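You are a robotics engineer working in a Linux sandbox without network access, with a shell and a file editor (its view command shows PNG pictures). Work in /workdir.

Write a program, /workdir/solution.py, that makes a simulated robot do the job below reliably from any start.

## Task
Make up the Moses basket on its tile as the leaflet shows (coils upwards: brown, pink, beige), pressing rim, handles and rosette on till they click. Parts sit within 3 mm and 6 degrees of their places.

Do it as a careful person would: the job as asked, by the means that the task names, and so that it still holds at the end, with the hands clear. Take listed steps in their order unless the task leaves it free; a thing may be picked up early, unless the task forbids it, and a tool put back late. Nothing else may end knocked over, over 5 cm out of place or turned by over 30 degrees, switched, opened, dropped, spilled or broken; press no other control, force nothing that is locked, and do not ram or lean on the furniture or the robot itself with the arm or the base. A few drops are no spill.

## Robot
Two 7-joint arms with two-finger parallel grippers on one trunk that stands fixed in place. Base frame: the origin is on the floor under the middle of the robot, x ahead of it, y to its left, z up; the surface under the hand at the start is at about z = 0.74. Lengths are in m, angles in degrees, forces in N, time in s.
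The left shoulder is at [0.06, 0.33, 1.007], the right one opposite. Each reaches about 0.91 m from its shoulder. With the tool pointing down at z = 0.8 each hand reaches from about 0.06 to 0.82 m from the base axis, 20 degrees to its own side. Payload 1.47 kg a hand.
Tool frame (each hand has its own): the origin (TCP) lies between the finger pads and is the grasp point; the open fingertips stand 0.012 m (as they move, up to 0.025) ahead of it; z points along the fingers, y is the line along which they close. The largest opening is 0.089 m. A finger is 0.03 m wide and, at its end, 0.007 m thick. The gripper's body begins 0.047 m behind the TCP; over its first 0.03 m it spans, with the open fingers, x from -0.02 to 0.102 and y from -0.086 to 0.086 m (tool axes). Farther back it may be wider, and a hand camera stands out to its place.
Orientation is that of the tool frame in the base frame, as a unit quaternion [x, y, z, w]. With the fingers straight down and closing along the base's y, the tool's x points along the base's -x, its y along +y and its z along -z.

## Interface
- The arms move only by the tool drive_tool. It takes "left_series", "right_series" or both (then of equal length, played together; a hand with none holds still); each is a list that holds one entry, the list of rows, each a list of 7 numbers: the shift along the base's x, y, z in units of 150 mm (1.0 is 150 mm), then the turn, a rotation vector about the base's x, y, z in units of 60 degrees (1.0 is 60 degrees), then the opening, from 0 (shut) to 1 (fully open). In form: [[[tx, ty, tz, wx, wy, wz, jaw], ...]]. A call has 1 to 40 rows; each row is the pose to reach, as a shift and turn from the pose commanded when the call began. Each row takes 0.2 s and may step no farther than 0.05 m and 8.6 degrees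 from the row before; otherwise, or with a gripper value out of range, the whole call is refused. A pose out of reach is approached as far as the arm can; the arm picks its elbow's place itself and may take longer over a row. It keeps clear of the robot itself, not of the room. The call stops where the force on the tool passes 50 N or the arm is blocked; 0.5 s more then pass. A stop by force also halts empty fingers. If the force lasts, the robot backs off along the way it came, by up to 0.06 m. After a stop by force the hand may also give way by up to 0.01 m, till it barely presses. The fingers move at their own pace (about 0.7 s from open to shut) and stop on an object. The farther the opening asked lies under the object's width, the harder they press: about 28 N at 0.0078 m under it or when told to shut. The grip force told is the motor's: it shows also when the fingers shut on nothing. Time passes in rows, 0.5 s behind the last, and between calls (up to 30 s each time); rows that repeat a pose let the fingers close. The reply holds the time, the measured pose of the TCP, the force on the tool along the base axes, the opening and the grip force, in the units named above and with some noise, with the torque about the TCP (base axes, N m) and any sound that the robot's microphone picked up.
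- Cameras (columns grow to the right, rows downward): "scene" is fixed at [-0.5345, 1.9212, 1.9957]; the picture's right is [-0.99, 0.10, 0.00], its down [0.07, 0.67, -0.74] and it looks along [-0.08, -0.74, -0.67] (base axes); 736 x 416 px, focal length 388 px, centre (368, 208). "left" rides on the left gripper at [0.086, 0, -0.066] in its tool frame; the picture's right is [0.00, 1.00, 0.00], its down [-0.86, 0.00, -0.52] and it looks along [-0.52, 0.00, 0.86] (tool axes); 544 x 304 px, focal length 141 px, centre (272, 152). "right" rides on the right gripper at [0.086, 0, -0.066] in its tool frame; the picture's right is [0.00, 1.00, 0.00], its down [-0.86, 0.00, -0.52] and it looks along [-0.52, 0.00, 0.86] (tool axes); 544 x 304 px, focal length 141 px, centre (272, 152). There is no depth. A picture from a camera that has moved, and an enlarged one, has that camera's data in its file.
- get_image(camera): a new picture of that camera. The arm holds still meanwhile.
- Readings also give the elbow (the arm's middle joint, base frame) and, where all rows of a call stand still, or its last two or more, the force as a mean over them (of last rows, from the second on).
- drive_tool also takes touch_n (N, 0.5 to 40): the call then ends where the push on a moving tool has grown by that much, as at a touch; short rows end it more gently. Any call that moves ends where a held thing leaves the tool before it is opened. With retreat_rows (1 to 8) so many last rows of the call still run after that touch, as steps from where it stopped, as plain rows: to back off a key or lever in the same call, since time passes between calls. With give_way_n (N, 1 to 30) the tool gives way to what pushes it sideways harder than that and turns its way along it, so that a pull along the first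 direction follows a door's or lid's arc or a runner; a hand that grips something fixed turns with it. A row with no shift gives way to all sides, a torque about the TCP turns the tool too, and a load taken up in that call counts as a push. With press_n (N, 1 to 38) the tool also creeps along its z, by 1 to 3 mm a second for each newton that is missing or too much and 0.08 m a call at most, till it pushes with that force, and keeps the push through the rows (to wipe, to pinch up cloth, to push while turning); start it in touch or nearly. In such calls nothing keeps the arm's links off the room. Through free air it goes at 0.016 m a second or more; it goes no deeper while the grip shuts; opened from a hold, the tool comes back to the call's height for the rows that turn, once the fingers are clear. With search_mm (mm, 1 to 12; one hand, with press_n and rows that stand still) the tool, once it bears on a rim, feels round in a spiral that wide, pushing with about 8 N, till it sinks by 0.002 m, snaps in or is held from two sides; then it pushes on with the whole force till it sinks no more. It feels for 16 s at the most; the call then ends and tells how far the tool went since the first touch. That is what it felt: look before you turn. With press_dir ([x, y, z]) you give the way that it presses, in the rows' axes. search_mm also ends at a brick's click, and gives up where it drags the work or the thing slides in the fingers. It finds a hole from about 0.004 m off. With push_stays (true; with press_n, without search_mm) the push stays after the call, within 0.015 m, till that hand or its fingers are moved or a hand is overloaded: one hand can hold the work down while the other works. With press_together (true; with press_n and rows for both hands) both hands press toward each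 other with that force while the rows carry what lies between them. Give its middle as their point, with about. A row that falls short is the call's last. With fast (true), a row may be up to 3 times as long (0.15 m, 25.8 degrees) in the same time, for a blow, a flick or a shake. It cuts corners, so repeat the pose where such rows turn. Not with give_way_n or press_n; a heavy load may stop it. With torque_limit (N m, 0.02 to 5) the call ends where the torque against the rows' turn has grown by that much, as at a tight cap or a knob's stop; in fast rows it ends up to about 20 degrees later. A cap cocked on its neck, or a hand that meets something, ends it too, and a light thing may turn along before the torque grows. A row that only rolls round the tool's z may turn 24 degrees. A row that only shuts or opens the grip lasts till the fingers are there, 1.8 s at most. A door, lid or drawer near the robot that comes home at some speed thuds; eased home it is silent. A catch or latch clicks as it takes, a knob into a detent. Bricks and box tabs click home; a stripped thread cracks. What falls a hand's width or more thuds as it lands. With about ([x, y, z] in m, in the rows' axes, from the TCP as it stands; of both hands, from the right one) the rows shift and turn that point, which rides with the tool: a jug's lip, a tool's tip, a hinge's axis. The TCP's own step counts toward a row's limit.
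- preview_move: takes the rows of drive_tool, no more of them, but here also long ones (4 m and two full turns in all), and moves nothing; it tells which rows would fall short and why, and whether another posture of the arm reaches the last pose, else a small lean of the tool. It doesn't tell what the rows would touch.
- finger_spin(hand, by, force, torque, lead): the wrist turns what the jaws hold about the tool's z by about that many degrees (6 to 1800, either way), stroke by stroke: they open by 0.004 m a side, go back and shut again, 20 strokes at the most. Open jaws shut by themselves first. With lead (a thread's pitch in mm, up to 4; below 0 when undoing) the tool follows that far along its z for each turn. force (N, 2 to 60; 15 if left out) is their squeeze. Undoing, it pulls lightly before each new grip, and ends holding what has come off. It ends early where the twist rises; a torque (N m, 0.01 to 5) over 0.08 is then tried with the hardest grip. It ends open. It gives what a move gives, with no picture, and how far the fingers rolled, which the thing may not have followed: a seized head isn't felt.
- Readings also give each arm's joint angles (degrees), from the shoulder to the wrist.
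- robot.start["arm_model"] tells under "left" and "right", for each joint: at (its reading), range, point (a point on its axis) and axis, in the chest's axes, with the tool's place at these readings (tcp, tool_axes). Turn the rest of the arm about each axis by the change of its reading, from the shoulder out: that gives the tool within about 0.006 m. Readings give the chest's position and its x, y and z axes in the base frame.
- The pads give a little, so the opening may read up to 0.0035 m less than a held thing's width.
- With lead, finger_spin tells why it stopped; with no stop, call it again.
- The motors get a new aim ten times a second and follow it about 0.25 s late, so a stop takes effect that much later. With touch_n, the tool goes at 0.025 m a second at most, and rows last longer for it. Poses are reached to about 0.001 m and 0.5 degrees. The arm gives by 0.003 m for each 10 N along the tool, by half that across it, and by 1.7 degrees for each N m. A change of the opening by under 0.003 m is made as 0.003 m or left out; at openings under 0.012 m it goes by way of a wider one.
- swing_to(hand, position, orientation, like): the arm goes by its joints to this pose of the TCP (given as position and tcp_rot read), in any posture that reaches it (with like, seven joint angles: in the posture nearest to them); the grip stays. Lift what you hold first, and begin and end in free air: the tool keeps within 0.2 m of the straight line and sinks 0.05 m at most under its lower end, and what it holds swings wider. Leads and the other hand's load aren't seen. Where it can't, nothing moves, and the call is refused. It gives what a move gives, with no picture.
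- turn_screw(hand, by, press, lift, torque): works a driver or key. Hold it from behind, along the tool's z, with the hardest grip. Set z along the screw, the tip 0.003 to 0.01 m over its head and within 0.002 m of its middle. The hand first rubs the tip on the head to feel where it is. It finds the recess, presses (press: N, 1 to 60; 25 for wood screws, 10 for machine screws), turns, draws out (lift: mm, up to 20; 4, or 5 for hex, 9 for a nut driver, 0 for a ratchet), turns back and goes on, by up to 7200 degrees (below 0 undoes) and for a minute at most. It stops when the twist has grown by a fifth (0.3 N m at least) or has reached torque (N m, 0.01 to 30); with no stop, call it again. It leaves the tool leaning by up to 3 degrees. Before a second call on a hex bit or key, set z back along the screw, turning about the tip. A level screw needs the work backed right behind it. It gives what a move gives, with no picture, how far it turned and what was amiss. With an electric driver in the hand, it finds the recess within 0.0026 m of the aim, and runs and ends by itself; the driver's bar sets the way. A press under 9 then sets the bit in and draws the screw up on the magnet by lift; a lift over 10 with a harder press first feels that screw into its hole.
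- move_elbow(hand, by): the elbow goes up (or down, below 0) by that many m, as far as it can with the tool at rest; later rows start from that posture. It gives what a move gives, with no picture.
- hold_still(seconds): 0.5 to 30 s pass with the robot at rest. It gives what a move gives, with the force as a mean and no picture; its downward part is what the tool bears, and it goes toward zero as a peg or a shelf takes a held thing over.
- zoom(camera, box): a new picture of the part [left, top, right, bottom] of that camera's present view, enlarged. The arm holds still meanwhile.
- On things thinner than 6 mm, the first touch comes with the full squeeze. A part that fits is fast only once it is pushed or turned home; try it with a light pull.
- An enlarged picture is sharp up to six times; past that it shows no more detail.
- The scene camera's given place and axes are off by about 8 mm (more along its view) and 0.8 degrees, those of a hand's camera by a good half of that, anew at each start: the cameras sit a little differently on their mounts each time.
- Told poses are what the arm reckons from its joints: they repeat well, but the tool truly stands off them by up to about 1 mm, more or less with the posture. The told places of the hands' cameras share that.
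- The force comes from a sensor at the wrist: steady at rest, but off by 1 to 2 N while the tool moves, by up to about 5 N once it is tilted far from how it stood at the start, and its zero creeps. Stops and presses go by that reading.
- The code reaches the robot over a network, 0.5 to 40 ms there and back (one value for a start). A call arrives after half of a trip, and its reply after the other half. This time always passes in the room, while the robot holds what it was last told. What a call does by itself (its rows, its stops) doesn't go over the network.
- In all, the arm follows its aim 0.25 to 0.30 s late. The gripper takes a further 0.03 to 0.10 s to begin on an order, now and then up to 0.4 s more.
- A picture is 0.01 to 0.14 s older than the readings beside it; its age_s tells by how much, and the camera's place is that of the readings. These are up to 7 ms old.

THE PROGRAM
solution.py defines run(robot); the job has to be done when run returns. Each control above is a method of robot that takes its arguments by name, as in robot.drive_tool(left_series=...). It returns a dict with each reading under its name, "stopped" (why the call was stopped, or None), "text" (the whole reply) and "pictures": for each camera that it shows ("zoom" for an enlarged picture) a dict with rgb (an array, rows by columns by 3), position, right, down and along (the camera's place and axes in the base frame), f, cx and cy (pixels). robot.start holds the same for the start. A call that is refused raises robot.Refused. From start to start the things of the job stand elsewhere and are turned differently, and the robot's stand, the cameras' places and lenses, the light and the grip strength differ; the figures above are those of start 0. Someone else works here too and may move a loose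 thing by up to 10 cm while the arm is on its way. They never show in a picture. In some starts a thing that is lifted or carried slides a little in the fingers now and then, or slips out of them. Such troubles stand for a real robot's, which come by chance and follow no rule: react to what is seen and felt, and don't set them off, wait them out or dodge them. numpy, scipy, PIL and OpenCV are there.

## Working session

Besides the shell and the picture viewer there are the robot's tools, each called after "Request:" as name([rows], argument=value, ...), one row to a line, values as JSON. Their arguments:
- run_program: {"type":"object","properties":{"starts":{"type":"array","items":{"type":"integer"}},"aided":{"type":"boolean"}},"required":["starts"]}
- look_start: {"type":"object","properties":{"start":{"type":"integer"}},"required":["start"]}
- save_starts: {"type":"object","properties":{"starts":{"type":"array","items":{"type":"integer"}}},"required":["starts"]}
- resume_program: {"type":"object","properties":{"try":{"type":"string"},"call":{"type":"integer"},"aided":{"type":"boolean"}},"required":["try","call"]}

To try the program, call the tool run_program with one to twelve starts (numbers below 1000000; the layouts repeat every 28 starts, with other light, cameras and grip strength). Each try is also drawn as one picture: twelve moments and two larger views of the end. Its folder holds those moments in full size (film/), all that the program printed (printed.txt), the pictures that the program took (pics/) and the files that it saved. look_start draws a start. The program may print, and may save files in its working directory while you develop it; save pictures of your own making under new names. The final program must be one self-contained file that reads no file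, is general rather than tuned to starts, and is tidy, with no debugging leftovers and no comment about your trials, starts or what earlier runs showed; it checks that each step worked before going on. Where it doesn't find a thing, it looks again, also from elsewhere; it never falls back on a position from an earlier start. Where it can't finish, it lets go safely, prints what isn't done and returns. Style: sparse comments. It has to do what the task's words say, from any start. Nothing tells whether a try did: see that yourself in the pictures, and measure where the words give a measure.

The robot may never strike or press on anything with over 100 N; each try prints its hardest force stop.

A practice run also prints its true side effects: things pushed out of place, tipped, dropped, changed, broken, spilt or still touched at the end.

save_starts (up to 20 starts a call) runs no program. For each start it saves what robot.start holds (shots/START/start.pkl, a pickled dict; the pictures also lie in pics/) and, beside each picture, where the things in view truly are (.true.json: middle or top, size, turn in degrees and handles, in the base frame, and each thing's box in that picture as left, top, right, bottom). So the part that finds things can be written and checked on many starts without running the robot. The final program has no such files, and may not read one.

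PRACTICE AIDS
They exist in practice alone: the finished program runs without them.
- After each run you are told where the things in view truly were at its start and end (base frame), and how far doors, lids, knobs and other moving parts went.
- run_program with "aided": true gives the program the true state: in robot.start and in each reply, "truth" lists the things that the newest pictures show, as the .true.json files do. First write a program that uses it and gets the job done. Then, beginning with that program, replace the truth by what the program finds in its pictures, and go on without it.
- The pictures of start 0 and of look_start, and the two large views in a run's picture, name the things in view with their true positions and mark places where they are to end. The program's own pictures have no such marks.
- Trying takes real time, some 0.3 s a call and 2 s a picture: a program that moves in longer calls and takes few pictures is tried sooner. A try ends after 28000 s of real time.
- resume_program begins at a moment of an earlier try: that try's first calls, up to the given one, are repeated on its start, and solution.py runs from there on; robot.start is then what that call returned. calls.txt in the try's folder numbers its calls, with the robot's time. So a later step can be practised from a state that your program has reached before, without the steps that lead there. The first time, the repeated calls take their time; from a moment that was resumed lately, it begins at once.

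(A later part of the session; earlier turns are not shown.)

```bash
mkdir -p /workdir/src; cd /workdir; cat > src/a_head.py <<'E'
"""Makes up the Moses basket on its tile, finding every part with the hand cameras."""
import cv2
import numpy as np
from scipy import ndimage
from scipy.optimize import least_squares
from scipy.spatial.transform import Rotation

MM = 0.001
UP = np.array([0.0, 0.0, 1.0])


class Trouble(Exception):
    """A step did not work out."""


# ---------------------------------------------------------------- poses (4x4)

def shift(x=0.0, y=0.0, z=0.0):
    T = np.eye(4)
    T[:3, 3] = x, y, z
    return T


def turn(axis, degrees):
    T = np.eye(4)
    T[:3, :3] = Rotation.from_euler(axis, degrees, degrees=True).as_matrix()
    return T


def twist(v):
    T = shift(*v[:3])
    T[:3, :3] = Rotation.from_rotvec(v[3:6]).as_matrix()
    return T


def inv(T):
    out = np.eye(4)
    out[:3, :3] = T[:3, :3].T
    out[:3, 3] = -T[:3, :3].T @ T[:3, 3]
    return out


def apply(T, points):
    return np.asarray(points) @ T[:3, :3].T + T[:3, 3]


def rotvec(R):
    return Rotation.from_matrix(R[:3, :3]).as_rotvec()


def gap(A, B):
    """Distance in m and angle in degrees between two poses."""
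    return np.linalg.norm(A[:3, 3] - B[:3, 3]), np.degrees(np.linalg.norm(rotvec(inv(A) @ B)))


def yaw_of(T):
    return np.degrees(np.arctan2(T[1, 0], T[0, 0]))


def tilt_of(T):
    return np.degrees(np.arccos(np.clip(T[2, 2], -1, 1)))


def wrap(degrees, period=360.0):
    return (degrees + period / 2) % period - period / 2


def lifted(T, dz):
    return shift(z=dz) @ T


def at_height(T, z):
    return lifted(T, z - T[2, 3])


def level(x, y, z, yaw=0.0):
    return shift(x, y, z) @ turn('z', yaw)


def down(yaw=0.0, pitch=0.0):
    """Tool pointing down, its camera looking towards yaw; pitch leans the fingers that way."""
    return turn('z', yaw) @ turn('y', 180 - pitch)


E
cat > src/b_kin.py <<'E'
# ---------------------------------------------------------------- kinematics

class Chain:
    """An arm's joints, to tell beforehand which poses it reaches and in which posture."""

    def __init__(self, model, chest):
        self.at = np.radians(model['at'])
        self.low, self.high = np.radians(model['range']).T
        self.points = np.array(model['point']) + chest
        self.axes = np.array(model['axis'])
        self.axes /= np.linalg.norm(self.axes, axis=1)[:, None]
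        self.cross = [np.cross(np.eye(3), a) for a in self.axes]
        self.tool = shift(*(np.array(model['tcp']) + chest))
        self.tool[:3, :3] = Rotation.from_matrix(np.array(model['tool_axes']).T).as_matrix()
        self.shoulder = self.points[0]
        self.sense = np.sign(self.axes[0, 2])
        self.roll_sense = np.sign(self.axes[6] @ self.tool[:3, 2])

    def forward(self, q):
        T = np.eye(4)
        points, axes = np.empty((7, 3)), np.empty((7, 3))
        for i, d in enumerate(q - self.at):
            points[i] = T[:3, :3] @ self.points[i] + T[:3, 3]
            axes[i] = T[:3, :3] @ self.axes[i]
            K, step = self.cross[i], np.eye(4)
            step[:3, :3] += np.sin(d) * K + (1 - np.cos(d)) * K @ K
            step[:3, 3] = self.points[i] - step[:3, :3] @ self.points[i]
            T = T @ step
        return T @ self.tool, points, axes

    def solve(self, target, margin=10.0):
        """The elbow-up posture for a pose, or None if it has no room to spare there."""
        out = target[:3, 3] - 0.25 * target[:3, 2] - self.shoulder
        if np.linalg.norm(out) > 0.76:
            return None
        q = np.radians([0.0, 10.0, 0.0, 100.0, 0.0, 70.0, 0.0])
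        q[0] = self.sense * np.arctan2(out[1], out[0])
        rest = inv(self.forward(q)[0]) @ target
        q[6] = self.roll_sense * np.arctan2(rest[1, 0] - rest[0, 1], rest[0, 0] + rest[1, 1])
        free = [0, 1, 3, 4, 5, 6]
        for _ in range(40):
            T, points, axes = self.forward(q)
            error = np.r_[target[:3, 3] - T[:3, 3], 0.3 * rotvec(target @ inv(T))]
            if np.linalg.norm(error) < 0.5 * MM:
                break
            J = np.vstack([np.cross(axes, T[:3, 3] - points).T, 0.3 * axes.T])[:, free]
            step = np.linalg.solve(J.T @ J + 1e-4 * np.eye(6), J.T @ error)
            q[free] += step * min(1.0, 0.4 / np.abs(step).max())
        else:
            return None
        q = (q + np.pi) % (2 * np.pi) - np.pi
        room = np.degrees(np.minimum(q - self.low, self.high - q)).min()
        if room < margin or np.linalg.norm(points[4] - self.shoulder) > self.stretch:
            return None
        return q

    @property
    def stretch(self):
        upper, fore = self.points[3] - self.points[0], self.points[4] - self.points[3]
        return np.linalg.norm(upper) + np.linalg.norm(fore) - 0.008


E
cat > t_kin.py <<'E'
exec(open('src/a_head.py').read()+open('src/b_kin.py').read())
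import pickle,time
np.set_printoptions(precision=3,suppress=True,linewidth=150)
s=pickle.load(open('shots/0/start.pkl','rb'));s1=pickle.load(open('shots/1/start.pkl','rb'))
for side in('left','right'):
    c=Chain(s['arm_model'][side],np.array(s['chest position']))
    print(c.forward(np.radians(s1[side+'_joint angles']))[0][:3,3],s1[side+'_position'],c.stretch,c.sense,c.roll_sense)
    for P in [(0.55,-0.13,0.8),(0.6,0.07,0.8),(0.7,-0.33,0.77),(0.76,-0.33,0.77),(0.32,-0.4,0.77),(.32,-.03,.77),(0.5,0,1.0)]:
        for yaw in (90,-90,180,0):
            t=time.time();q=c.solve(shift(*P)@down(yaw));print(side,P,yaw,None if q is None else np.degrees(q).round(),'%.3f'%(time.time()-t))
E
python3 t_kin.py
```

```text
[0.392 0.554 1.078] [0.3915, 0.5541, 1.0778] 0.6408021562617541 -1.0 -1.0
left (0.55, -0.13, 0.8) 90 [ 43.  51.   0.  69.  -0.  60. -47.] 0.002
left (0.55, -0.13, 0.8) -90 [ 43.  51.   0.  69.  -0.  60. 133.] 0.001
left (0.55, -0.13, 0.8) 180 [43. 51.  0. 69. -0. 60. 43.] 0.001
left (0.55, -0.13, 0.8) 0 [  43.   51.    0.   69.   -0.   60. -137.] 0.001
left (0.6, 0.07, 0.8) 90 [ 26.  36.   0.  95.   0.  49. -64.] 0.001
left (0.6, 0.07, 0.8) -90 [ 26.  36.   0.  95.   0.  49. 116.] 0.001
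left (0.6, 0.07, 0.8) 180 [26. 36.  0. 95.  0. 49. 26.] 0.001
left (0.6, 0.07, 0.8) 0 [  26.   36.    0.   95.    0.   49. -154.] 0.001
left (0.7, -0.33, 0.77) 90 None 0.000
left (0.7, -0.33, 0.77) -90 None 0.000
left (0.7, -0.33, 0.77) 180 None 0.000
left (0.7, -0.33, 0.77) 0 None 0.000
left (0.76, -0.33, 0.77) 90 None 0.000
left (0.76, -0.33, 0.77) -90 None 0.000
left (0.76, -0.33, 0.77) 180 None 0.000
left (0.76, -0.33, 0.77) 0 None 0.000
left (0.32, -0.4, 0.77) 90 None 0.000
left (0.32, -0.4, 0.77) -90 None 0.000
left (0.32, -0.4, 0.77) 180 None 0.000
left (0.32, -0.4, 0.77) 0 None 0.000
left (0.32, -0.03, 0.77) 90 [ 54.  16.   0. 134.   0.  30. -36.] 0.001
left (0.32, -0.03, 0.77) -90 [ 54.  16.   0. 134.   0.  30. 144.] 0.001
left (0.32, -0.03, 0.77) 180 [ 54.  16.   0. 134.   0.  30.  54.] 0.001
left (0.32, -0.03, 0.77) 0 [  54.   16.    0.  134.    0.   30. -126.] 0.001
left (0.5, 0, 1.0) 90 [ 37.  14.   0.  93.   0.  72. -53.] 0.001
left (0.5, 0, 1.0) -90 [ 37.  14.   0.  93.   0.  72. 127.] 0.001
left (0.5, 0, 1.0) 180 [37. 14.  0. 93.  0. 72. 37.] 0.001
left (0.5, 0, 1.0) 0 [  37.   14.    0.   93.    0.   72. -143.] 0.001
[ 0.432 -0.256  1.002] [0.4325, -0.2557, 1.0013] 0.6408682911889676 1.0 1.0
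right (0.55, -0.13, 0.8) 90 [ 22.  24.   0. 114.  -0.  41. 112.] 0.001
right (0.55, -0.13, 0.8) -90 [ 22.  24.   0. 114.  -0.  41. -68.] 0.001
right (0.55, -0.13, 0.8) 180 [ 22.  24.   0. 114.  -0.  41.  22.] 0.001
right (0.55, -0.13, 0.8) 0 [  22.   24.    0.  114.   -0.   41. -158.] 0.001
right (0.6, 0.07, 0.8) 90 [ 37.  51.   0.  69.  -0.  60. 127.] 0.001
right (0.6, 0.07, 0.8) -90 [ 37.  51.   0.  69.  -0.  60. -53.] 0.001
right (0.6, 0.07, 0.8) 180 [37. 51.  0. 69. -0. 60. 37.] 0.001
right (0.6, 0.07, 0.8) 0 [  37.   51.    0.   69.   -0.   60. -143.] 0.001
right (0.7, -0.33, 0.77) 90 [ 0. 46.  0. 82. -0. 51. 90.] 0.001
right (0.7, -0.33, 0.77) -90 [  0.  46.   0.  82.  -0.  51. -90.] 0.001
right (0.7, -0.33, 0.77) 180 [ 0. 46.  0. 82. -0. 51.  0.] 0.001
right (0.7, -0.33, 0.77) 0 None 0.001
right (0.76, -0.33, 0.77) 90 [ 0. 62.  0. 55. -0. 63. 90.] 0.001
right (0.76, -0.33, 0.77) -90 [  0.  62.   0.  55.  -0.  63. -90.] 0.001
right (0.76, -0.33, 0.77) 180 [ 0. 62.  0. 55. -0. 63.  0.] 0.001
right (0.76, -0.33, 0.77) 0 None 0.001
right (0.32, -0.4, 0.77) 90 [-15. -12.   0. 170.  -0.  22.  75.] 0.001
right (0.32, -0.4, 0.77) -90 [ -15.  -12.    0.  169.   -0.   22. -105.] 0.001
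right (0.32, -0.4, 0.77) 180 [-15. -12.   0. 170.  -0.  22. -15.] 0.001
right (0.32, -0.4, 0.77) 0 [-15. -12.   0. 170.  -0.  22. 165.] 0.001
right (0.32, -0.03, 0.77) 90 [ 49.   9.   0. 144.  -0.  27. 139.] 0.001
right (0.32, -0.03, 0.77) -90 [ 49.   9.   0. 144.  -0.  27. -41.] 0.001
right (0.32, -0.03, 0.77) 180 [ 49.   9.   0. 144.  -0.  27.  49.] 0.001
right (0.32, -0.03, 0.77) 0 [  49.    9.    0.  144.   -0.   27. -131.] 0.001
right (0.5, 0, 1.0) 90 [ 37.  14.   0.  93.  -0.  72. 127.] 0.001
right (0.5, 0, 1.0) -90 [ 37.  15.   0.  93.  -0.  72. -53.] 0.001
right (0.5, 0, 1.0) 180 [37. 14.  0. 93. -0. 72. 37.] 0.001
right (0.5, 0, 1.0) 0 [  37.   15.    0.   93.   -0.   72. -143.] 0.001
```

```bash
cd /workdir; cat > t_mount.py <<'E'
exec(open('src/a_head.py').read()+open('src/b_kin.py').read())
import pickle
np.set_printoptions(precision=4,suppress=True,linewidth=150)
A=[]
for k in range(28):
  s=pickle.load(open(f'shots/{k}/start.pkl','rb'))
  for side in('left','right'):
    c=Chain(s['arm_model'][side],np.array(s['chest position']));p=s['pictures'][side]
    C=shift(*p['position']);C[:3,:3]=np.array([p['right'],p['down'],p['along']]).T
    T=c.tool.copy();T[:3,3]=s[side+'_position']
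    M=inv(T)@C;A.append(M[:3].ravel())
A=np.array(A);print(A.mean(0).reshape(3,4),A.std(0).reshape(3,4))
E
python3 t_mount.py
cat > x_hand.py <<'E'
import pickle
class Hand:
    def __init__(s,robot,side):
        s.robot,s.side=robot,side
        s.chain=Chain(robot.start['arm_model'][side],np.array(robot.start['chest position']))
        s.jaw=1.0;s.read(robot.start)
    def read(s,o):
        s.o=o;s.pose=shift(*o[s.side+'_position']);s.pose[:3,:3]=Rotation.from_quat(o[s.side+'_tcp_rot']).as_matrix()
        return o
    def fly(s,T):
        q=s.chain.solve(T);assert q is not None,T
        o=s.read(s.robot.swing_to(hand=s.side,position=T[:3,3].tolist(),orientation=Rotation.from_matrix(T[:3,:3]).as_quat().tolist(),like=np.degrees(q).tolist()))
        print('fly',o['clock'],np.round(gap(T,s.pose),4),np.degrees(q).round(),o[s.side+'_joint angles'],o['stopped'])
    def move(s,T,jaw=None,hold=2,step=0.04,**kw):
        if jaw is not None:s.jaw=jaw
        d=T[:3,3]-s.pose[:3,3];w=np.degrees(rotvec(T@inv(s.pose)))
        n=max(1,int(np.ceil(max(np.linalg.norm(d)/step,np.linalg.norm(w)/8))))
        rows=[[*(d*k/n/0.15).tolist(),*(w*k/n/60).tolist(),s.jaw] for k in range(1,n+1)]
        o=s.read(s.robot.drive_tool(**{s.side+'_series':[rows+rows[-1:]*hold]},**kw))
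        print('move',o['clock'],np.round(gap(T,s.pose),4),o[s.side+'_joint angles'],o['stopped'])
        return o
    def zoom(s,P,k):
        d=apply(inv(s.pose@MOUNT),P);u,v=272+140.6*d[0]/d[2],152+140.6*d[1]/d[2]
        w,h=272/k,152/k
        u=min(max(u,w),544-w);v=min(max(v,h),304-h)
        return s.robot.zoom(camera=s.side,box=[float(u-w),float(v-h),float(u+w),float(v+h)])['pictures']['zoom']
MOUNT=shift(0.086,0,-0.066);MOUNT[:3,:3]=np.array([[0,1,0],[-.8557,0,-.5174],[-.5174,0,.8557]]).T
def view(P,yaw,pitch,dist,off=0):
    "tool pose so that the camera sees P at dist, off degrees from its axis towards the fingers"
    R=down(yaw,pitch);C=R@MOUNT@turn('x',-off)
    return shift(*(np.array(P)-C[:3,3]-dist*C[:3,2]))@R
E
cat src/a_head.py src/b_kin.py x_hand.py > solution.py; cat >> solution.py <<'E'
def run(robot):
    R,L=Hand(robot,'right'),Hand(robot,'left')
    L.fly(shift(0.35,0.4,1.0)@down(90))
    out={'tile':[]}
    P=(0.55,-0.13,0.759)
    R.fly(lifted(view(P,90,0,0.16),0.1))
    for yaw,pitch,dist,off in [(90,0,.16,0),(90,0,.15,-25),(90,0,.2,15),(90,-25,.17,0),(90,20,.19,0),(135,0,.16,0),(180,0,.16,0),(180,0,.15,-25),(225,0,.16,0),(270,0,.16,0),(270,0,.15,-25),(315,0,.16,0)]:
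        R.move(view(P,yaw,pitch,dist,off),hold=4)
        out['tile'].append(R.zoom(P,1.8))
    R.move(shift(0.5,-0.08,0.9)@down(270))
    L.fly(shift(0.5,0.17,1.0)@down(-90,45))
    L.move(shift(0.5,0.06,0.95)@down(-90,55))
    for yaw in (270,180):
      for jaw in (1,0.6,0.3,0.0):
        o=R.move(shift(0.5,-0.08,0.9)@down(yaw),jaw,hold=5)
        out[yaw,jaw]=(R.pose,o['right_opening'],L.zoom(R.pose[:3,3]+[0,0,0.01],2.5),robot.get_image(camera='right')['pictures']['right'])
    pickle.dump(out,open('f.pkl','wb'))
E
```

```text
[[ 0.0003 -0.8559 -0.5171  0.0864]
 [ 1.      0.0003  0.0002 -0.0001]
 [-0.     -0.5171  0.8559 -0.0661]] [[0.0007 0.0004 0.0007 0.0006]
 [0.     0.0007 0.001  0.0006]
 [0.001  0.0007 0.0004 0.0006]]
```

Request:
run_program(starts=[0], aided=true)

```text
start 0: the program ran to its end; ended at 57 s after 53 calls; force stops 0; side effects: none; picture: runs/009_start0/film.png
truly, at the start (base frame, m): hessian lining middle [0.446, 0.109, 0.765], turned -47.0 degrees; brown twine coil middle [0.484, -0.508, 0.75], turned 140.0 degrees; pink twine coil middle [0.614, 0.074, 0.753], turned 75.0 degrees; beige twine coil middle [0.62, -0.305, 0.753], turned -90.0 degrees; oval mattress middle [0.73, 0.018, 0.758], turned 96.0 degrees; tiny pillow middle [0.63, 0.17, 0.754], turned -70.0 degrees; gingham quilt middle [0.715, -0.332, 0.753], turned 136.0 degrees; gingham hood middle [0.633, -0.507, 0.765], turned 90.0 degrees; pinned rim middle [0.689, -0.08, 0.756], turned -179.0 degrees; twine handle middle [0.404, -0.081, 0.743], turned -174.0 degrees; twine handle middle [0.533, -0.283, 0.752], turned 96.0 degrees; small marble tile middle [0.55, -0.13, 0.756], turned -90.0 degrees; green project board middle [0.635, -0.13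, 0.747], turned -90.0 degrees
truly, at the end (base frame, m): hessian lining middle [0.446, 0.109, 0.765], turned -47.0 degrees; brown twine coil middle [0.484, -0.508, 0.75], turned 140.0 degrees; pink twine coil middle [0.614, 0.074, 0.753], turned 75.0 degrees; beige twine coil middle [0.62, -0.305, 0.753], turned -90.0 degrees; oval mattress middle [0.73, 0.018, 0.758], turned 96.0 degrees; tiny pillow middle [0.63, 0.17, 0.754], turned -70.0 degrees; gingham quilt middle [0.715, -0.332, 0.753], turned 136.0 degrees; gingham hood middle [0.633, -0.507, 0.765], turned 90.0 degrees; pinned rim middle [0.689, -0.08, 0.756], turned -179.0 degrees; twine handle middle [0.404, -0.081, 0.743], turned -174.0 degrees; twine handle middle [0.533, -0.283, 0.752], turned 96.0 degrees; small marble tile middle [0.55, -0.13, 0.756], turned -90.0 degrees; green project board middle [0.635, -0.13, 0.747], turned -90.0 degrees; moses leaflet middle [0.907, -0.147, 0.873], turned -89.0 degrees
fly 1.7 [0.0006 0.4361] [ -14.  -36.    0.  143.    0.   72. -104.] [-12.0, -35.6, -1.4, 143.0, -0.8, 72.6, -102.4] None
fly 4.6 [0.0005 0.1811] [ 23.  13.   0. 107.  -0.  60. 113.] [22.2, 13.3, 0.4, 106.6, -0.2, 60.1, 112.6] None
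move 6.5 [0.0005 0.1146] [22.2, 21.4, 0.3, 113.0, -0.2, 45.7, 112.7] None
move 8.3 [0.0005 0.    ] [27.3, 25.1, 1.7, 104.9, -1.0, 50.0, 119.5] None
move 10.5 [0.0005 0.    ] [18.0, 17.8, -1.9, 117.9, 0.8, 44.3, 105.6] None
move 12.7 [0.0007 0.3446] [37.6, 33.0, -5.0, 94.5, -19.5, 68.1, 133.1] None
move 15.3 [0.0006 0.4071] [6.1, 15.7, 5.5, 120.6, 27.5, 42.7, 80.9] None
move 18.1 [0.0006 0.118 ] [17.2, 21.1, 5.8, 113.5, -3.0, 45.6, 69.8] None
move 20.7 [0.0005 0.3801] [10.8, 21.1, 12.5, 114.1, -6.6, 45.4, 27.2] None
move 22.4 [0.0006 0.3438] [10.9, 9.7, 14.6, 127.8, -3.1, 42.8, 27.6] None
move 25.0 [0.0008 0.2408] [5.3, 21.6, 17.8, 113.8, -8.8, 46.0, -17.1] None
move 27.6 [0.0008 0.3624] [-1.1, 22.8, 24.7, 113.6, -13.2, 46.0, -58.7] None
move 29.4 [3.000e-04 3.242e-01] [-8.1, 17.9, 24.1, 117.7, -9.9, 46.5, -68.2] None
move 32.0 [0.0009 0.178 ] [-8.9, 25.0, 33.4, 112.6, -18.4, 47.5, -100.3] None
move 34.2 [0.0005 0.4208] [-0.5, 12.6, 32.0, 115.2, -8.6, 54.1, -54.3] None
fly 38.4 [1.000e-04 3.204e-01] [  1.  -3.   0. 124.  50.  68.  68.] [-2.9, -3.5, 3.8, 124.1, 49.7, 68.2, 67.7] None
move 40.2 [0.0009 0.2571] [3.7, 5.4, 10.2, 126.5, 68.5, 57.7, 58.9] None
move 42.0 [0.0009 0.1985] [-0.5, 12.9, 32.0, 114.6, -8.3, 54.8, -54.5] None
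move 43.8 [0.0004 0.1985] [-0.6, 12.8, 32.0, 114.7, -8.3, 54.8, -54.6] None
move 45.6 [0.0009 0.4439] [-0.9, 12.7, 32.0, 115.1, -7.8, 54.2, -55.1] None
move 47.4 [4.000e-04 4.208e-01] [-0.5, 12.8, 31.9, 114.6, -8.3, 54.8, -54.1] None
move 51.4 [0.0006 0.2562] [9.0, 12.0, 21.9, 114.6, -5.6, 54.6, 33.6] None
move 53.2 [0.001  0.2562] [8.7, 11.7, 21.9, 114.9, -5.0, 54.3, 33.1] None
move 55.0 [0.0011 0.4862] [9.1, 11.5, 21.9, 115.3, -5.8, 54.0, 33.9] None
move 56.8 [0.0007 0.2562] [8.8, 11.8, 21.9, 114.8, -5.1, 54.3, 33.2] None
```

```bash
cd /workdir; python3 -c "
import pickle,cv2,numpy as np
o=pickle.load(open('runs/009_start0/f.pkl','rb'))
ims=[o[y,j][2]['rgb'][::-1,::-1,::-1] for j in (1,.6,.3,0.) for y in (270,180)]
cv2.imwrite('pics/b0.png',np.vstack([np.hstack(ims[2*j:2*j+2]+[o[270,(1,.6,.3,0.)[j]][3]['rgb'][:,:,::-1]]) for j in range(4)]))
"
cat src/a_head.py src/b_kin.py x_hand.py > solution.py; cat >> solution.py <<'E'
def run(robot):
    np.set_printoptions(precision=2,suppress=True,linewidth=150)
    R,L=Hand(robot,'right'),Hand(robot,'left')
    L.fly(shift(0.35,0.4,1.0)@down(90))
    T=shift(0.55,-0.13,0.9)@down(90)
    R.fly(T)
    aim=T.copy()
    def err(tag): print(tag,R.o['clock'],(R.pose[:3,3]-aim[:3,3])*1000,np.degrees(rotvec(R.pose@inv(aim))))
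    def rel(d,w=(0,0,0),n=1,hold=0):
        nonlocal aim
        d=np.array(d)/1000;w=np.array(w,float)
        rows=[[*(d*k/n/0.15).tolist(),*(w*k/n/60).tolist(),1.0] for k in range(1,n+1)]
        R.read(robot.drive_tool(right_series=[rows+rows[-1:]*hold]))
        p=aim[:3,3]+d;aim=twist(np.r_[0,0,0,np.radians(w)])@aim;aim[:3,3]=p
    err('fly')
    for i in range(3): R.read(robot.hold_still(seconds=0.5));err('hold')
    for i in range(2): rel((0,0,0));err('zero')
    rel((0,0,-50),n=2);err('down')
    for i in range(3): R.read(robot.hold_still(seconds=0.5));err('hold')
    for i in range(6): rel((0.3,0,0));err('x+.3')
    for i in range(6): rel((-0.3,0,0));err('x-.3')
    for i in range(4): rel((0,0.3,0));err('y+.3')
    for i in range(4): rel((0,-0.3,0));err('y-.3')
    for i in range(5): rel((0,0,-3));err('z-3')
    for i in range(3): rel((0,0,3));err('z+3')
    for i in range(4): rel((0,0,0),(0,0,.3));err('rz+.3')
    for i in range(4): rel((0,0,0),(0,0,-.3));err('rz-.3')
    for i in range(4): rel((0,0,0),(.3,0,0));err('rx+.3')
    for i in range(4): rel((0,0,0),(-.3,0,0));err('rx-.3')
E
```

```text
(no output)
```

View /workdir/pics/b0.png

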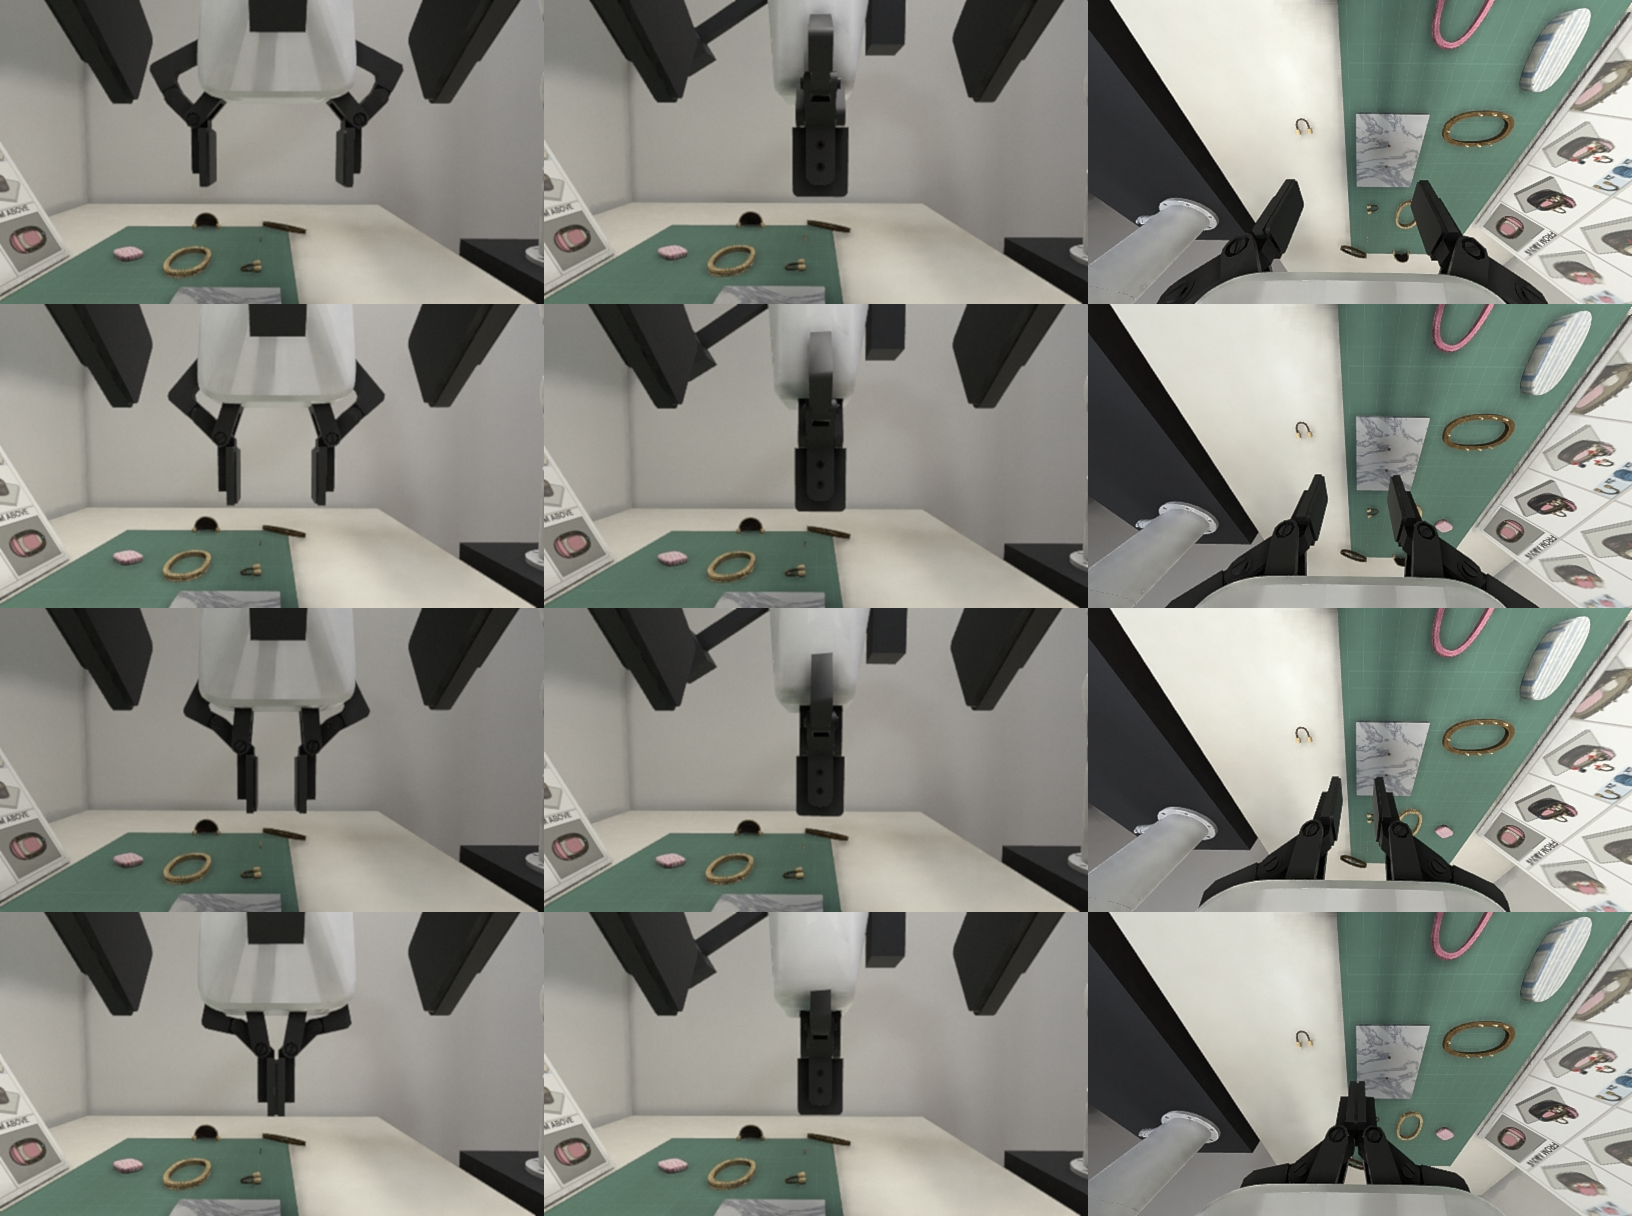

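Request:
run_program(starts=[0], aided=true)

```text
start 0: the program ran to its end; ended at 48 s after 55 calls; force stops 0; side effects: none; picture: runs/010_start0/film.png
truly, at the start (base frame, m): hessian lining middle [0.446, 0.109, 0.765], turned -47.0 degrees; brown twine coil middle [0.484, -0.508, 0.75], turned 140.0 degrees; pink twine coil middle [0.614, 0.074, 0.753], turned 75.0 degrees; beige twine coil middle [0.62, -0.305, 0.753], turned -90.0 degrees; oval mattress middle [0.73, 0.018, 0.758], turned 96.0 degrees; tiny pillow middle [0.63, 0.17, 0.754], turned -70.0 degrees; gingham quilt middle [0.715, -0.332, 0.753], turned 136.0 degrees; gingham hood middle [0.633, -0.507, 0.765], turned 90.0 degrees; pinned rim middle [0.689, -0.08, 0.756], turned -179.0 degrees; twine handle middle [0.404, -0.081, 0.743], turned -174.0 degrees; twine handle middle [0.533, -0.283, 0.752], turned 96.0 degrees; small marble tile middle [0.55, -0.13, 0.756], turned -90.0 degrees; green project board middle [0.635, -0.13, 0.747], turned -90.0 degrees
truly, at the end (base frame, m): hessian lining middle [0.446, 0.109, 0.765], turned -47.0 degrees; brown twine coil middle [0.484, -0.508, 0.75], turned 140.0 degrees; pink twine coil middle [0.614, 0.074, 0.753], turned 75.0 degrees; beige twine coil middle [0.62, -0.305, 0.753], turned -90.0 degrees; oval mattress middle [0.73, 0.018, 0.758], turned 96.0 degrees; tiny pillow middle [0.63, 0.17, 0.754], turned -70.0 degrees; gingham quilt middle [0.715, -0.332, 0.753], turned 136.0 degrees; gingham hood middle [0.633, -0.507, 0.765], turned 90.0 degrees; pinned rim middle [0.689, -0.08, 0.756], turned -179.0 degrees; twine handle middle [0.404, -0.081, 0.743], turned -174.0 degrees; twine handle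 middle [0.533, -0.283, 0.752], turned 96.0 degrees; ribbon rosette middle [0.695, 0.181, 0.755], turned -104.0 degrees; small marble tile middle [0.55, -0.13, 0.756], turned -90.0 degrees; green project board middle [0.635, -0.13, 0.747], turned -90.0 degrees; moses leaflet middle [0.907, -0.147, 0.873], turned -89.0 degrees
  -0.2 -0.5] [-0.08  0.08  0.  ]
hold 6.4 [ 0.  -0.5 -0.2] [-0.    0.   -0.16]
hold 7.4 [ 0.  -0.5 -0.3] [-0.    0.   -0.16]
hold 8.4 [ 0.  -0.5 -0.2] [-0.    0.   -0.16]
zero 9.2 [ 0.  -0.5 -0.2] [-0.    0.   -0.16]
zero 9.9 [ 0.  -0.5 -0.2] [-0.    0.   -0.16]
down 10.9 [-0.1  0.2 -0.1] [-0.    0.   -0.16]
hold 11.9 [-0.4  0.3 -0.2] [-0.    0.   -0.16]
hold 12.9 [-0.4  0.3 -0.2] [-0.    0.   -0.16]
hold 13.9 [-0.4  0.3 -0.2] [-0.    0.   -0.16]
x+.3 14.7 [-0.7  0.3 -0.2] [-0.    0.   -0.16]
x+.3 15.5 [ 0.3  0.  -0.1] [-0.    0.   -0.16]
x+.3 16.2 [-0.1  0.  -0.1] [-0.    0.   -0.16]
x+.3 17.0 [-0.4  0.1 -0.1] [-0.    0.   -0.16]
x+.3 17.8 [ 0.3 -0.1 -0.3] [-0.    0.16 -0.16]
x+.3 18.5 [-0.1 -0.1 -0.3] [-0.    0.   -0.16]
x-.3 19.3 [ 0.2  0.  -0.3] [-0.    0.   -0.16]
x-.3 20.1 [ 0.5 -0.1 -0.3] [-0.    0.   -0.16]
x-.3 20.8 [-0.2  0.  -0.1] [-0.    0.   -0.16]
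x-.3 21.6 [ 0.2  0.  -0.1] [-0.    0.   -0.16]
x-.3 22.4 [ 0.5 -0.1 -0.1] [-0.    0.   -0.16]
x-.3 23.1 [-0.6  0.2  0. ] [-0.    0.   -0.16]
y+.3 23.9 [-0.4 -0.2  0. ] [-0.    0.   -0.16]
y+.3 24.7 [-0.4 -0.5  0. ] [-0.    0.   -0.16]
y+.3 25.4 [0.  0.3 0. ] [-0.    0.   -0.16]
y+.3 26.2 [ 0.1 -0.3  0.1] [-0.    0.   -0.16]
y-.3 27.0 [0.1 0.  0.1] [-0.    0.   -0.16]
y-.3 27.8 [0.1 0.3 0.1] [-0.    0.   -0.16]
y-.3 28.5 [-0.2 -0.3 -0.1] [-0.    0.   -0.16]
y-.3 29.3 [-0.2  0.1  0. ] [-0.    0.   -0.16]
z-3 30.1 [ 0.  -0.1 -0.2] [-0.    0.16 -0.16]
z-3 30.8 [ 0.1 -0.3 -0.5] [-0.    0.16 -0.16]
z-3 31.6 [0.1 0.  0.5] [-0.    0.16 -0.16]
z-3 32.4 [0.4 0.  0.4] [-0.    0.   -0.16]
z-3 33.1 [ 0.   0.  -0.1] [-0.    0.16 -0.16]
z+3 33.9 [0.  0.  0.3] [-0.    0.   -0.16]
z+3 34.7 [ 0.1 -0.1  0.3] [-0.    0.16 -0.16]
z+3 35.5 [-0.1 -0.1  0. ] [-0.    0.   -0.16]
rz+.3 36.2 [ 0.  -0.1  0.1] [-0.  -0.   0.1]
rz+.3 37.0 [-0.1  0.   0.1] [-0.  -0.  -0.2]
rz+.3 37.8 [-0.1 -0.1  0.1] [-0.   -0.   -0.01]
rz+.3 38.5 [-0.1 -0.1  0.1] [-0.   -0.    0.26]
rz-.3 39.3 [-0.1 -0.1  0. ] [-0.   -0.   -0.01]
rz-.3 40.1 [-0.1 -0.1  0. ] [-0.   -0.    0.29]
rz-.3 40.8 [-0.1 -0.1  0. ] [-0.  -0.   0.1]
rz-.3 41.6 [-0.1 -0.1  0. ] [-0.    0.16 -0.16]
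rx+.3 42.4 [-0.1 -0.1  0. ] [-0.3   0.16 -0.16]
rx+.3 43.1 [-0.1 -0.2  0. ] [-0.11  0.   -0.16]
rx+.3 43.9 [ 0.  -0.3  0.2] [ 0.15 -0.08 -0.08]
rx+.3 44.7 [-0.1 -0.3  0. ] [-0.15 -0.08 -0.08]
rx-.3 45.5 [-0.1 -0.3  0. ] [ 0.15 -0.08 -0.08]
rx-.3 46.2 [-0.3 -0.3 -0.1] [-0.11  0.   -0.16]
rx-.3 47.0 [-0.1 -0.3  0. ] [ 0.19  0.   -0.16]
rx-.3 47.8 [-0.1 -0.2  0. ] [-0.    0.   -0.08]
```

```bash
cd /workdir; cat > x_cal.py <<'E'
def cam_pose(p):
    C=shift(*p['position']);C[:3,:3]=Rotation.from_matrix(np.array([p['right'],p['down'],p['along']]).T).as_matrix();return C
def project(p,C,P):
    d=apply(inv(C),P);return np.stack([p['cx']+p['f']*d[...,0]/d[...,2],p['cy']+p['f']*d[...,1]/d[...,2]],-1)
def feature_cal(pics,P,verbose=False,half=(0.05,0.07)):
    x=np.zeros(6);z=P[2];res=0.00025
    gx,gy=np.meshgrid(np.arange(-half[0],half[0],res)+P[0],np.arange(-half[1],half[1],res)+P[1])
    for it in range(3):
        G=np.stack([gx,gy,np.full_like(gx,z)],-1);ims=[];uvs=[]
        for p in pics:
            uv=project(p,cam_pose(p)@twist(x),G).astype(np.float32)
            g=np.log(cv2.cvtColor(p['rgb'],cv2.COLOR_RGB2GRAY).astype(np.float32)+5)
            w=cv2.remap(g,uv[...,0]-.5,uv[...,1]-.5,cv2.INTER_CUBIC,borderMode=cv2.BORDER_REPLICATE)
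            w=cv2.GaussianBlur(w,(0,0),1.5)-cv2.GaussianBlur(w,(0,0),12)
            ims.append(np.clip(128+w*400,0,255).astype(np.uint8));uvs.append(uv)
        pts=cv2.goodFeaturesToTrack(ims[0],60,0.05,25,blockSize=15)
        obs=[]
        for i,(im,uv) in enumerate(zip(ims,uvs)):
            s,_=cv2.phaseCorrelate(ims[0].astype(np.float32),im.astype(np.float32))
            q,ok,e=cv2.calcOpticalFlowPyrLK(ims[0],im,pts,pts+np.float32(s),winSize=(41,41),maxLevel=2 if it==0 else 0,flags=cv2.OPTFLOW_USE_INITIAL_FLOW)
            for j in range(len(pts)):
                W=np.array([gx[0,0]+q[j,0,0]*res,gy[0,0]+q[j,0,1]*res,z]);u=project(pics[i],cam_pose(pics[i])@twist(x),W)
                if ok[j] and 15<u[0]<529 and 15<u[1]<289: obs.append((i,j,*u))
        obs=np.array(obs);I,J=obs[:,0].astype(int),obs[:,1].astype(int)
        Cs=[cam_pose(p) for p in pics]
        rays=np.array([[(u-pics[i]['cx'])/pics[i]['f'],(v-pics[i]['cy'])/pics[i]['f'],1] for i,(u,v) in zip(I,obs[:,2:])])
        def resid(v):
            C=np.array([c@twist(v) for c in Cs])[I];d=np.einsum('nij,nj->ni',C[:,:3,:3],rays)
            W=C[:,:3,3]+d*((v[6]-C[:,2,3])/d[:,2])[:,None];W=W[:,:2]
            m=np.stack([np.bincount(J,W[:,k])/np.maximum(np.bincount(J),1) for k in(0,1)],1)
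            return ((W-m[J])*1000).ravel()
        r=least_squares(resid,np.r_[x,z],loss='soft_l1',f_scale=0.2,x_scale=1e-3)
        x,z=r.x[:6],r.x[6]
        if verbose:print(it,len(obs),x[:3]*1000,np.degrees(x[3:]),z,np.median(np.abs(r.fun)))
    if verbose:
        for i in range(len(pics)):print(i,np.median(r.fun.reshape(-1,2)[I==i],0),r.fun.reshape(-1,2)[I==i].std(0))
    return x,z,ims
E
cat > t.py <<'E'
exec(open('src/a_head.py').read()+open('x_cal.py').read())
import pickle
np.set_printoptions(precision=3,suppress=True,linewidth=150)
o=pickle.load(open('runs/009_start0/f.pkl','rb'))
x,z,ims=feature_cal(o['tile'],(0.55,-0.13,0.759),True)
print(feature_cal(o['tile'][::2],(0.55,-0.13,0.759))[:2])
print(feature_cal(o['tile'][1::2],(0.55,-0.13,0.759))[:2])
print([(p['f'],p['cx'],p['cy']) for p in o['tile']])
cv2.imwrite('pics/t.png',np.vstack([np.hstack([p['rgb'][:,:,::-1] for p in o['tile'][3*j:3*j+3]]) for j in range(4)]))
E
python3 t.py
```

```text
0 92 [1.944 0.014 0.27 ] [-0.599 -0.108 -0.469] 0.7596063670178289 0.26252790447946206
1 95 [ 2.291 -0.18   0.122] [-0.637 -0.225 -0.507] 0.7596378682038669 0.0952246170439347
2 95 [ 2.283 -0.186  0.12 ] [-0.639 -0.222 -0.506] 0.7596387278732647 0.09637803110185139
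0 [0.007 0.136] [0.03  0.151]
1 [-0.07   0.113] [0.042 0.803]
2 [-0.14  -0.204] [0.035 0.76 ]
3 [0.222 0.082] [0.048 0.748]
4 [-0.008 -0.002] [0.059 1.095]
5 [ 0.124 -0.015] [0.604 0.263]
6 [-0.037 -0.015] [0.177 0.126]
7 [ 0.101 -0.151] [0.364 0.641]
8 [-0.033  0.03 ] [0.097 0.202]
9 [0.047 0.026] [0.043 0.311]
10 [-0.075 -0.024] [0.211 0.347]
11 [-0.151  0.031] [0.353 0.255]
(array([ 0.003, -0.   , -0.   , -0.012, -0.007, -0.008]), np.float64(0.7597848343043854))
(array([ 0.002, -0.001,  0.   , -0.014, -0.   , -0.012]), np.float64(0.7597743548259216))
[(253.0, 271.8, 151.4), (253.0, 271.3, 270.5), (253.0, 272.2, 83.9), (253.0, 273.1, 152.1), (253.0, 270.7, 152.3), (253.0, 271.8, 152.1), (253.0, 272.2, 152.3), (253.0, 271.3, 269.1), (253.0, 272.2, 153.2), (253.0, 272.6, 150.7), (253.0, 271.6, 270.2), (253.0, 270.9, 152.3)]
```

```bash
cd /workdir; cat src/a_head.py src/b_kin.py x_hand.py > solution.py; sed -i "s/^        print('fly'.*//; s/^        print('move'.*/        if gap(T,s.pose)[0]>.003:print('short',T[:3,3])/" solution.py; cat >> solution.py <<'E'
def run(robot):
    R,L=Hand(robot,'right'),Hand(robot,'left')
    out={}
    P=(0.55,-0.13,0.759)
    T={'rim':((0.689,-0.08,0.756),-179,2.6),'beige':((0.62,-0.305,0.753),-90,3.6),'quilt':((0.715,-0.332,0.753),136,5),'hood':((0.633,-0.507,0.765),0,5),'brown':((0.484,-0.508,0.75),140,3.6),'h1':((0.533,-0.283,0.752),96,6)}
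    TL={'lining':((0.446,0.109,0.765),-47,3),'pink':((0.614,0.074,0.753),75,3.6),'matt':((0.73,0.018,0.758),96,4),'ros':((0.695,0.181,0.755),0,6),'pillow':((0.63,0.17,0.754),-70,6)}
    def shots(A,P,views,k):
        res=[]
        for yaw,pitch,dist,off in views:
            T=view(P,yaw,pitch,dist,off);q=A.chain.solve(T)
            tips=apply(T,[[x,y,z] for x,z in((-.015,.025),(.015,.025),(.11,-.047),(-.02,-.047)) for y in(-.05,.05)])
            if q is None or tips[:,2].min()<0.795 or (tips[:,0]-0.79-(tips[:,2]-.74)*.55).max()>0: continue
            if abs(np.degrees(q[6])-A.o[A.side+'_joint angles'][6])>120 or gap(T,A.pose)[0]>.2:
                A.move(at_height(A.pose,max(A.pose[2,3],0.88)));A.fly(at_height(T,max(T[2,3],0.88)))
            A.move(T,hold=3)
            res.append(A.zoom(P,k*dist/.15 if k<6 else 6))
        return res
    for A,B,TT in ((R,L,T),(L,R,TL)):
        B.move(at_height(B.pose,1.0));B.fly(shift(0.35,0.4*(1 if B is L else -1),1.0)@down(180))
        out['cal'+A.side]=shots(A,P,[(90,0,.16,0),(90,0,.15,-25),(90,0,.2,15),(90,-25,.17,0),(90,20,.19,0),(135,0,.16,0),(180,0,.16,0),(180,0,.15,-25),(225,0,.16,0),(270,0,.16,0),(270,0,.15,-25),(180,-25,.17,0)],2.2)
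        for n,(Q,yaw,k) in TT.items():
            a=wrap(yaw+90-180,180)+180
            vs=[]
            for y in (a,a+90,a+180,a-90):
                vs+=[(y,-25,.15,-6),(y,5,.17,0),(y,25,.22,0)]
            out[n]=shots(A,Q,vs,k);print(n,len(out[n]))
    pickle.dump(out,open('f.pkl','wb'))
    cam=[L.zoom((0.63,0.17,0.754),k) for k in (1,2,3,6)]+[robot.get_image(camera='left')['pictures']['left']]
    pickle.dump(cam,open('z.pkl','wb'))
E
```

```text
(no output)
```

Request:
run_program(starts=[0], aided=true)

```text
start 0: the program ran to its end; ended at 304 s after 219 calls; force stops 0; side effects: none; picture: runs/011_start0/film.png
truly, at the start (base frame, m): hessian lining middle [0.446, 0.109, 0.765], turned -47.0 degrees; brown twine coil middle [0.484, -0.508, 0.75], turned 140.0 degrees; pink twine coil middle [0.614, 0.074, 0.753], turned 75.0 degrees; beige twine coil middle [0.62, -0.305, 0.753], turned -90.0 degrees; oval mattress middle [0.73, 0.018, 0.758], turned 96.0 degrees; tiny pillow middle [0.63, 0.17, 0.754], turned -70.0 degrees; gingham quilt middle [0.715, -0.332, 0.753], turned 136.0 degrees; gingham hood middle [0.633, -0.507, 0.765], turned 90.0 degrees; pinned rim middle [0.689, -0.08, 0.756], turned -179.0 degrees; twine handle middle [0.404, -0.081, 0.743], turned -174.0 degrees; twine handle middle [0.533, -0.283, 0.752], turned 96.0 degrees; small marble tile middle [0.55, -0.13, 0.756], turned -90.0 degrees; green project board middle [0.635, -0.13, 0.747], turned -90.0 degrees
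truly, at the end (base frame, m): hessian lining middle [0.446, 0.109, 0.765], turned -47.0 degrees; brown twine coil middle [0.484, -0.508, 0.75], turned 140.0 degrees; pink twine coil middle [0.614, 0.074, 0.753], turned 75.0 degrees; beige twine coil middle [0.62, -0.305, 0.753], turned -90.0 degrees; oval mattress middle [0.73, 0.018, 0.758], turned 96.0 degrees; tiny pillow middle [0.63, 0.17, 0.754], turned -70.0 degrees; pinned rim middle [0.689, -0.08, 0.756], turned -179.0 degrees; twine handle middle [0.404, -0.081, 0.743], turned -174.0 degrees; twine handle middle [0.533, -0.283, 0.752], turned 96.0 degrees; ribbon rosette middle [0.695, 0.181, 0.755], turned -104.0 degrees; green project board middle [0.635, -0.13, 0.747], turned -90.0 degrees; small marble tile middle [0.55, -0.13, 0.756], turned -90.0 degrees; moses leaflet middle [0.907, -0.147, 0.873], turned -89.0 degrees
rim 6
beige 5
quilt 6
hood 7
brown 8
h1 6
lining 8
pink 6
matt 2
ros 5
pillow 6
```

```bash
cd /workdir; sed -i 's/goodFeaturesToTrack(ims\[0\],60,0.05,25,blockSize=15)/goodFeaturesToTrack(ims[0],80,0.003,25,blockSize=15)/' x_cal.py; cat > t.py <<'E'
exec(open('src/a_head.py').read()+open('x_cal.py').read())
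import pickle
np.set_printoptions(precision=3,suppress=True,linewidth=150)
o=pickle.load(open('runs/011_start0/f.pkl','rb'))
fix={}
for s in('right','left'):
    x,z,ims=feature_cal(o['cal'+s],(0.55,-0.13,0.759),True);fix[s]=x
pickle.dump(fix,open('fix0.pkl','wb'))
z=pickle.load(open('runs/011_start0/z.pkl','rb'))
print([(p['f'],p['cx'],p['cy']) for p in z])
# pixel convention
def rect(p,h):
    gx,gy=np.meshgrid(np.linspace(-.25,.25,400),np.linspace(-.14,.14,224))
    u=(p['cx']+p['f']*gx-h).astype('f4');v=(p['cy']+p['f']*gy-h).astype('f4')
    return cv2.GaussianBlur(cv2.remap(p['rgb'][...,0].astype('f4'),u,v,cv2.INTER_CUBIC),(0,0),5)
for h in (0,.5):
    for p in z[:3]+z[4:]:
        W=np.eye(2,3,dtype='f4');_,W=cv2.findTransformECC(rect(z[3],h),rect(p,h),W,cv2.MOTION_TRANSLATION);print(h,p['f'],W[:,2]*.5/400*p['f'])
def sheet(names,fn,cols=4,s=.75):
    ims=[cv2.resize(p['rgb'][::-1,::-1,::-1],None,fx=s,fy=s,interpolation=cv2.INTER_AREA) for n in names for p in o[n]]
    ims+=[ims[0]*0]*(-len(ims)%cols)
    cv2.imwrite(fn,np.vstack([np.hstack(ims[i:i+cols]) for i in range(0,len(ims),cols)]))
sheet(['hood','h1','lining'],'pics/t.png')
E
python3 t.py
```

```text
0 875 [ 1.953 -0.202  1.233] [-0.738 -0.137 -0.443] 0.7598565169397097 0.30259012430781246
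1 895 [ 2.04   0.473 -0.481] [-0.461 -0.137 -0.367] 0.759508741282653 0.10623926780028992
2 895 [ 2.051  0.47  -0.485] [-0.458 -0.14  -0.369] 0.7594879362403516 0.10371173794568311
0 [-0.014  0.053] [0.146 0.063]
1 [-0.055  0.063] [0.135 0.368]
2 [0.046 0.102] [0.114 0.29 ]
3 [-0.164 -0.222] [0.135 0.275]
4 [ 0.262 -0.143] [0.082 0.287]
5 [ 0.008 -0.036] [0.275 0.133]
6 [-0.246 -0.069] [0.121 0.076]
7 [-0.098  0.147] [0.188 0.138]
8 [0.23  0.271] [0.125 0.097]
9 [-0.013 -0.146] [0.116 0.14 ]
10 [0.076 0.033] [0.297 0.17 ]
11 [-0.04  -0.091] [0.201 0.136]
0 623 [ 1.28   2.78  -6.078] [ 0.37   0.437 -0.016] 0.7584754931699302 0.08875740807887111
1 690 [ 1.392  2.858 -6.112] [ 0.396  0.402 -0.042] 0.7584576323902883 0.07501651702942341
2 692 [ 1.419  2.85  -6.099] [ 0.394  0.393 -0.045] 0.7584462297539976 0.07497818751359131
0 [-0.037  0.142] [0.123 0.119]
1 [-0.005 -0.028] [0.185 0.243]
2 [0.015 0.009] [0.529 0.22 ]
3 [-0.13  -0.215] [0.317 0.122]
4 [0.276 0.081] [0.161 0.126]
5 [-0.038  0.008] [0.248 0.187]
6 [-0.083 -0.064] [0.142 0.096]
7 [-0.004 -0.044] [0.109 0.075]
8 [-0.013  0.069] [0.583 0.134]
[(140.6, 272.0, 152.0), (281.2, 272.0, 152.4), (421.5, 272.1, 152.6), (843.2, 272.3, 153.2), (140.6, 272.0, 152.0)]
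0 140.6 [-0.42  -0.263]
0 281.2 [-0.111 -0.104]
0 421.5 [-0.115 -0.081]
0 140.6 [-0.437 -0.266]
0.5 140.6 [-0.006  0.15 ]
0.5 281.2 [0.22  0.215]
0.5 421.5 [0.135 0.157]
0.5 140.6 [-0.022  0.149]
```

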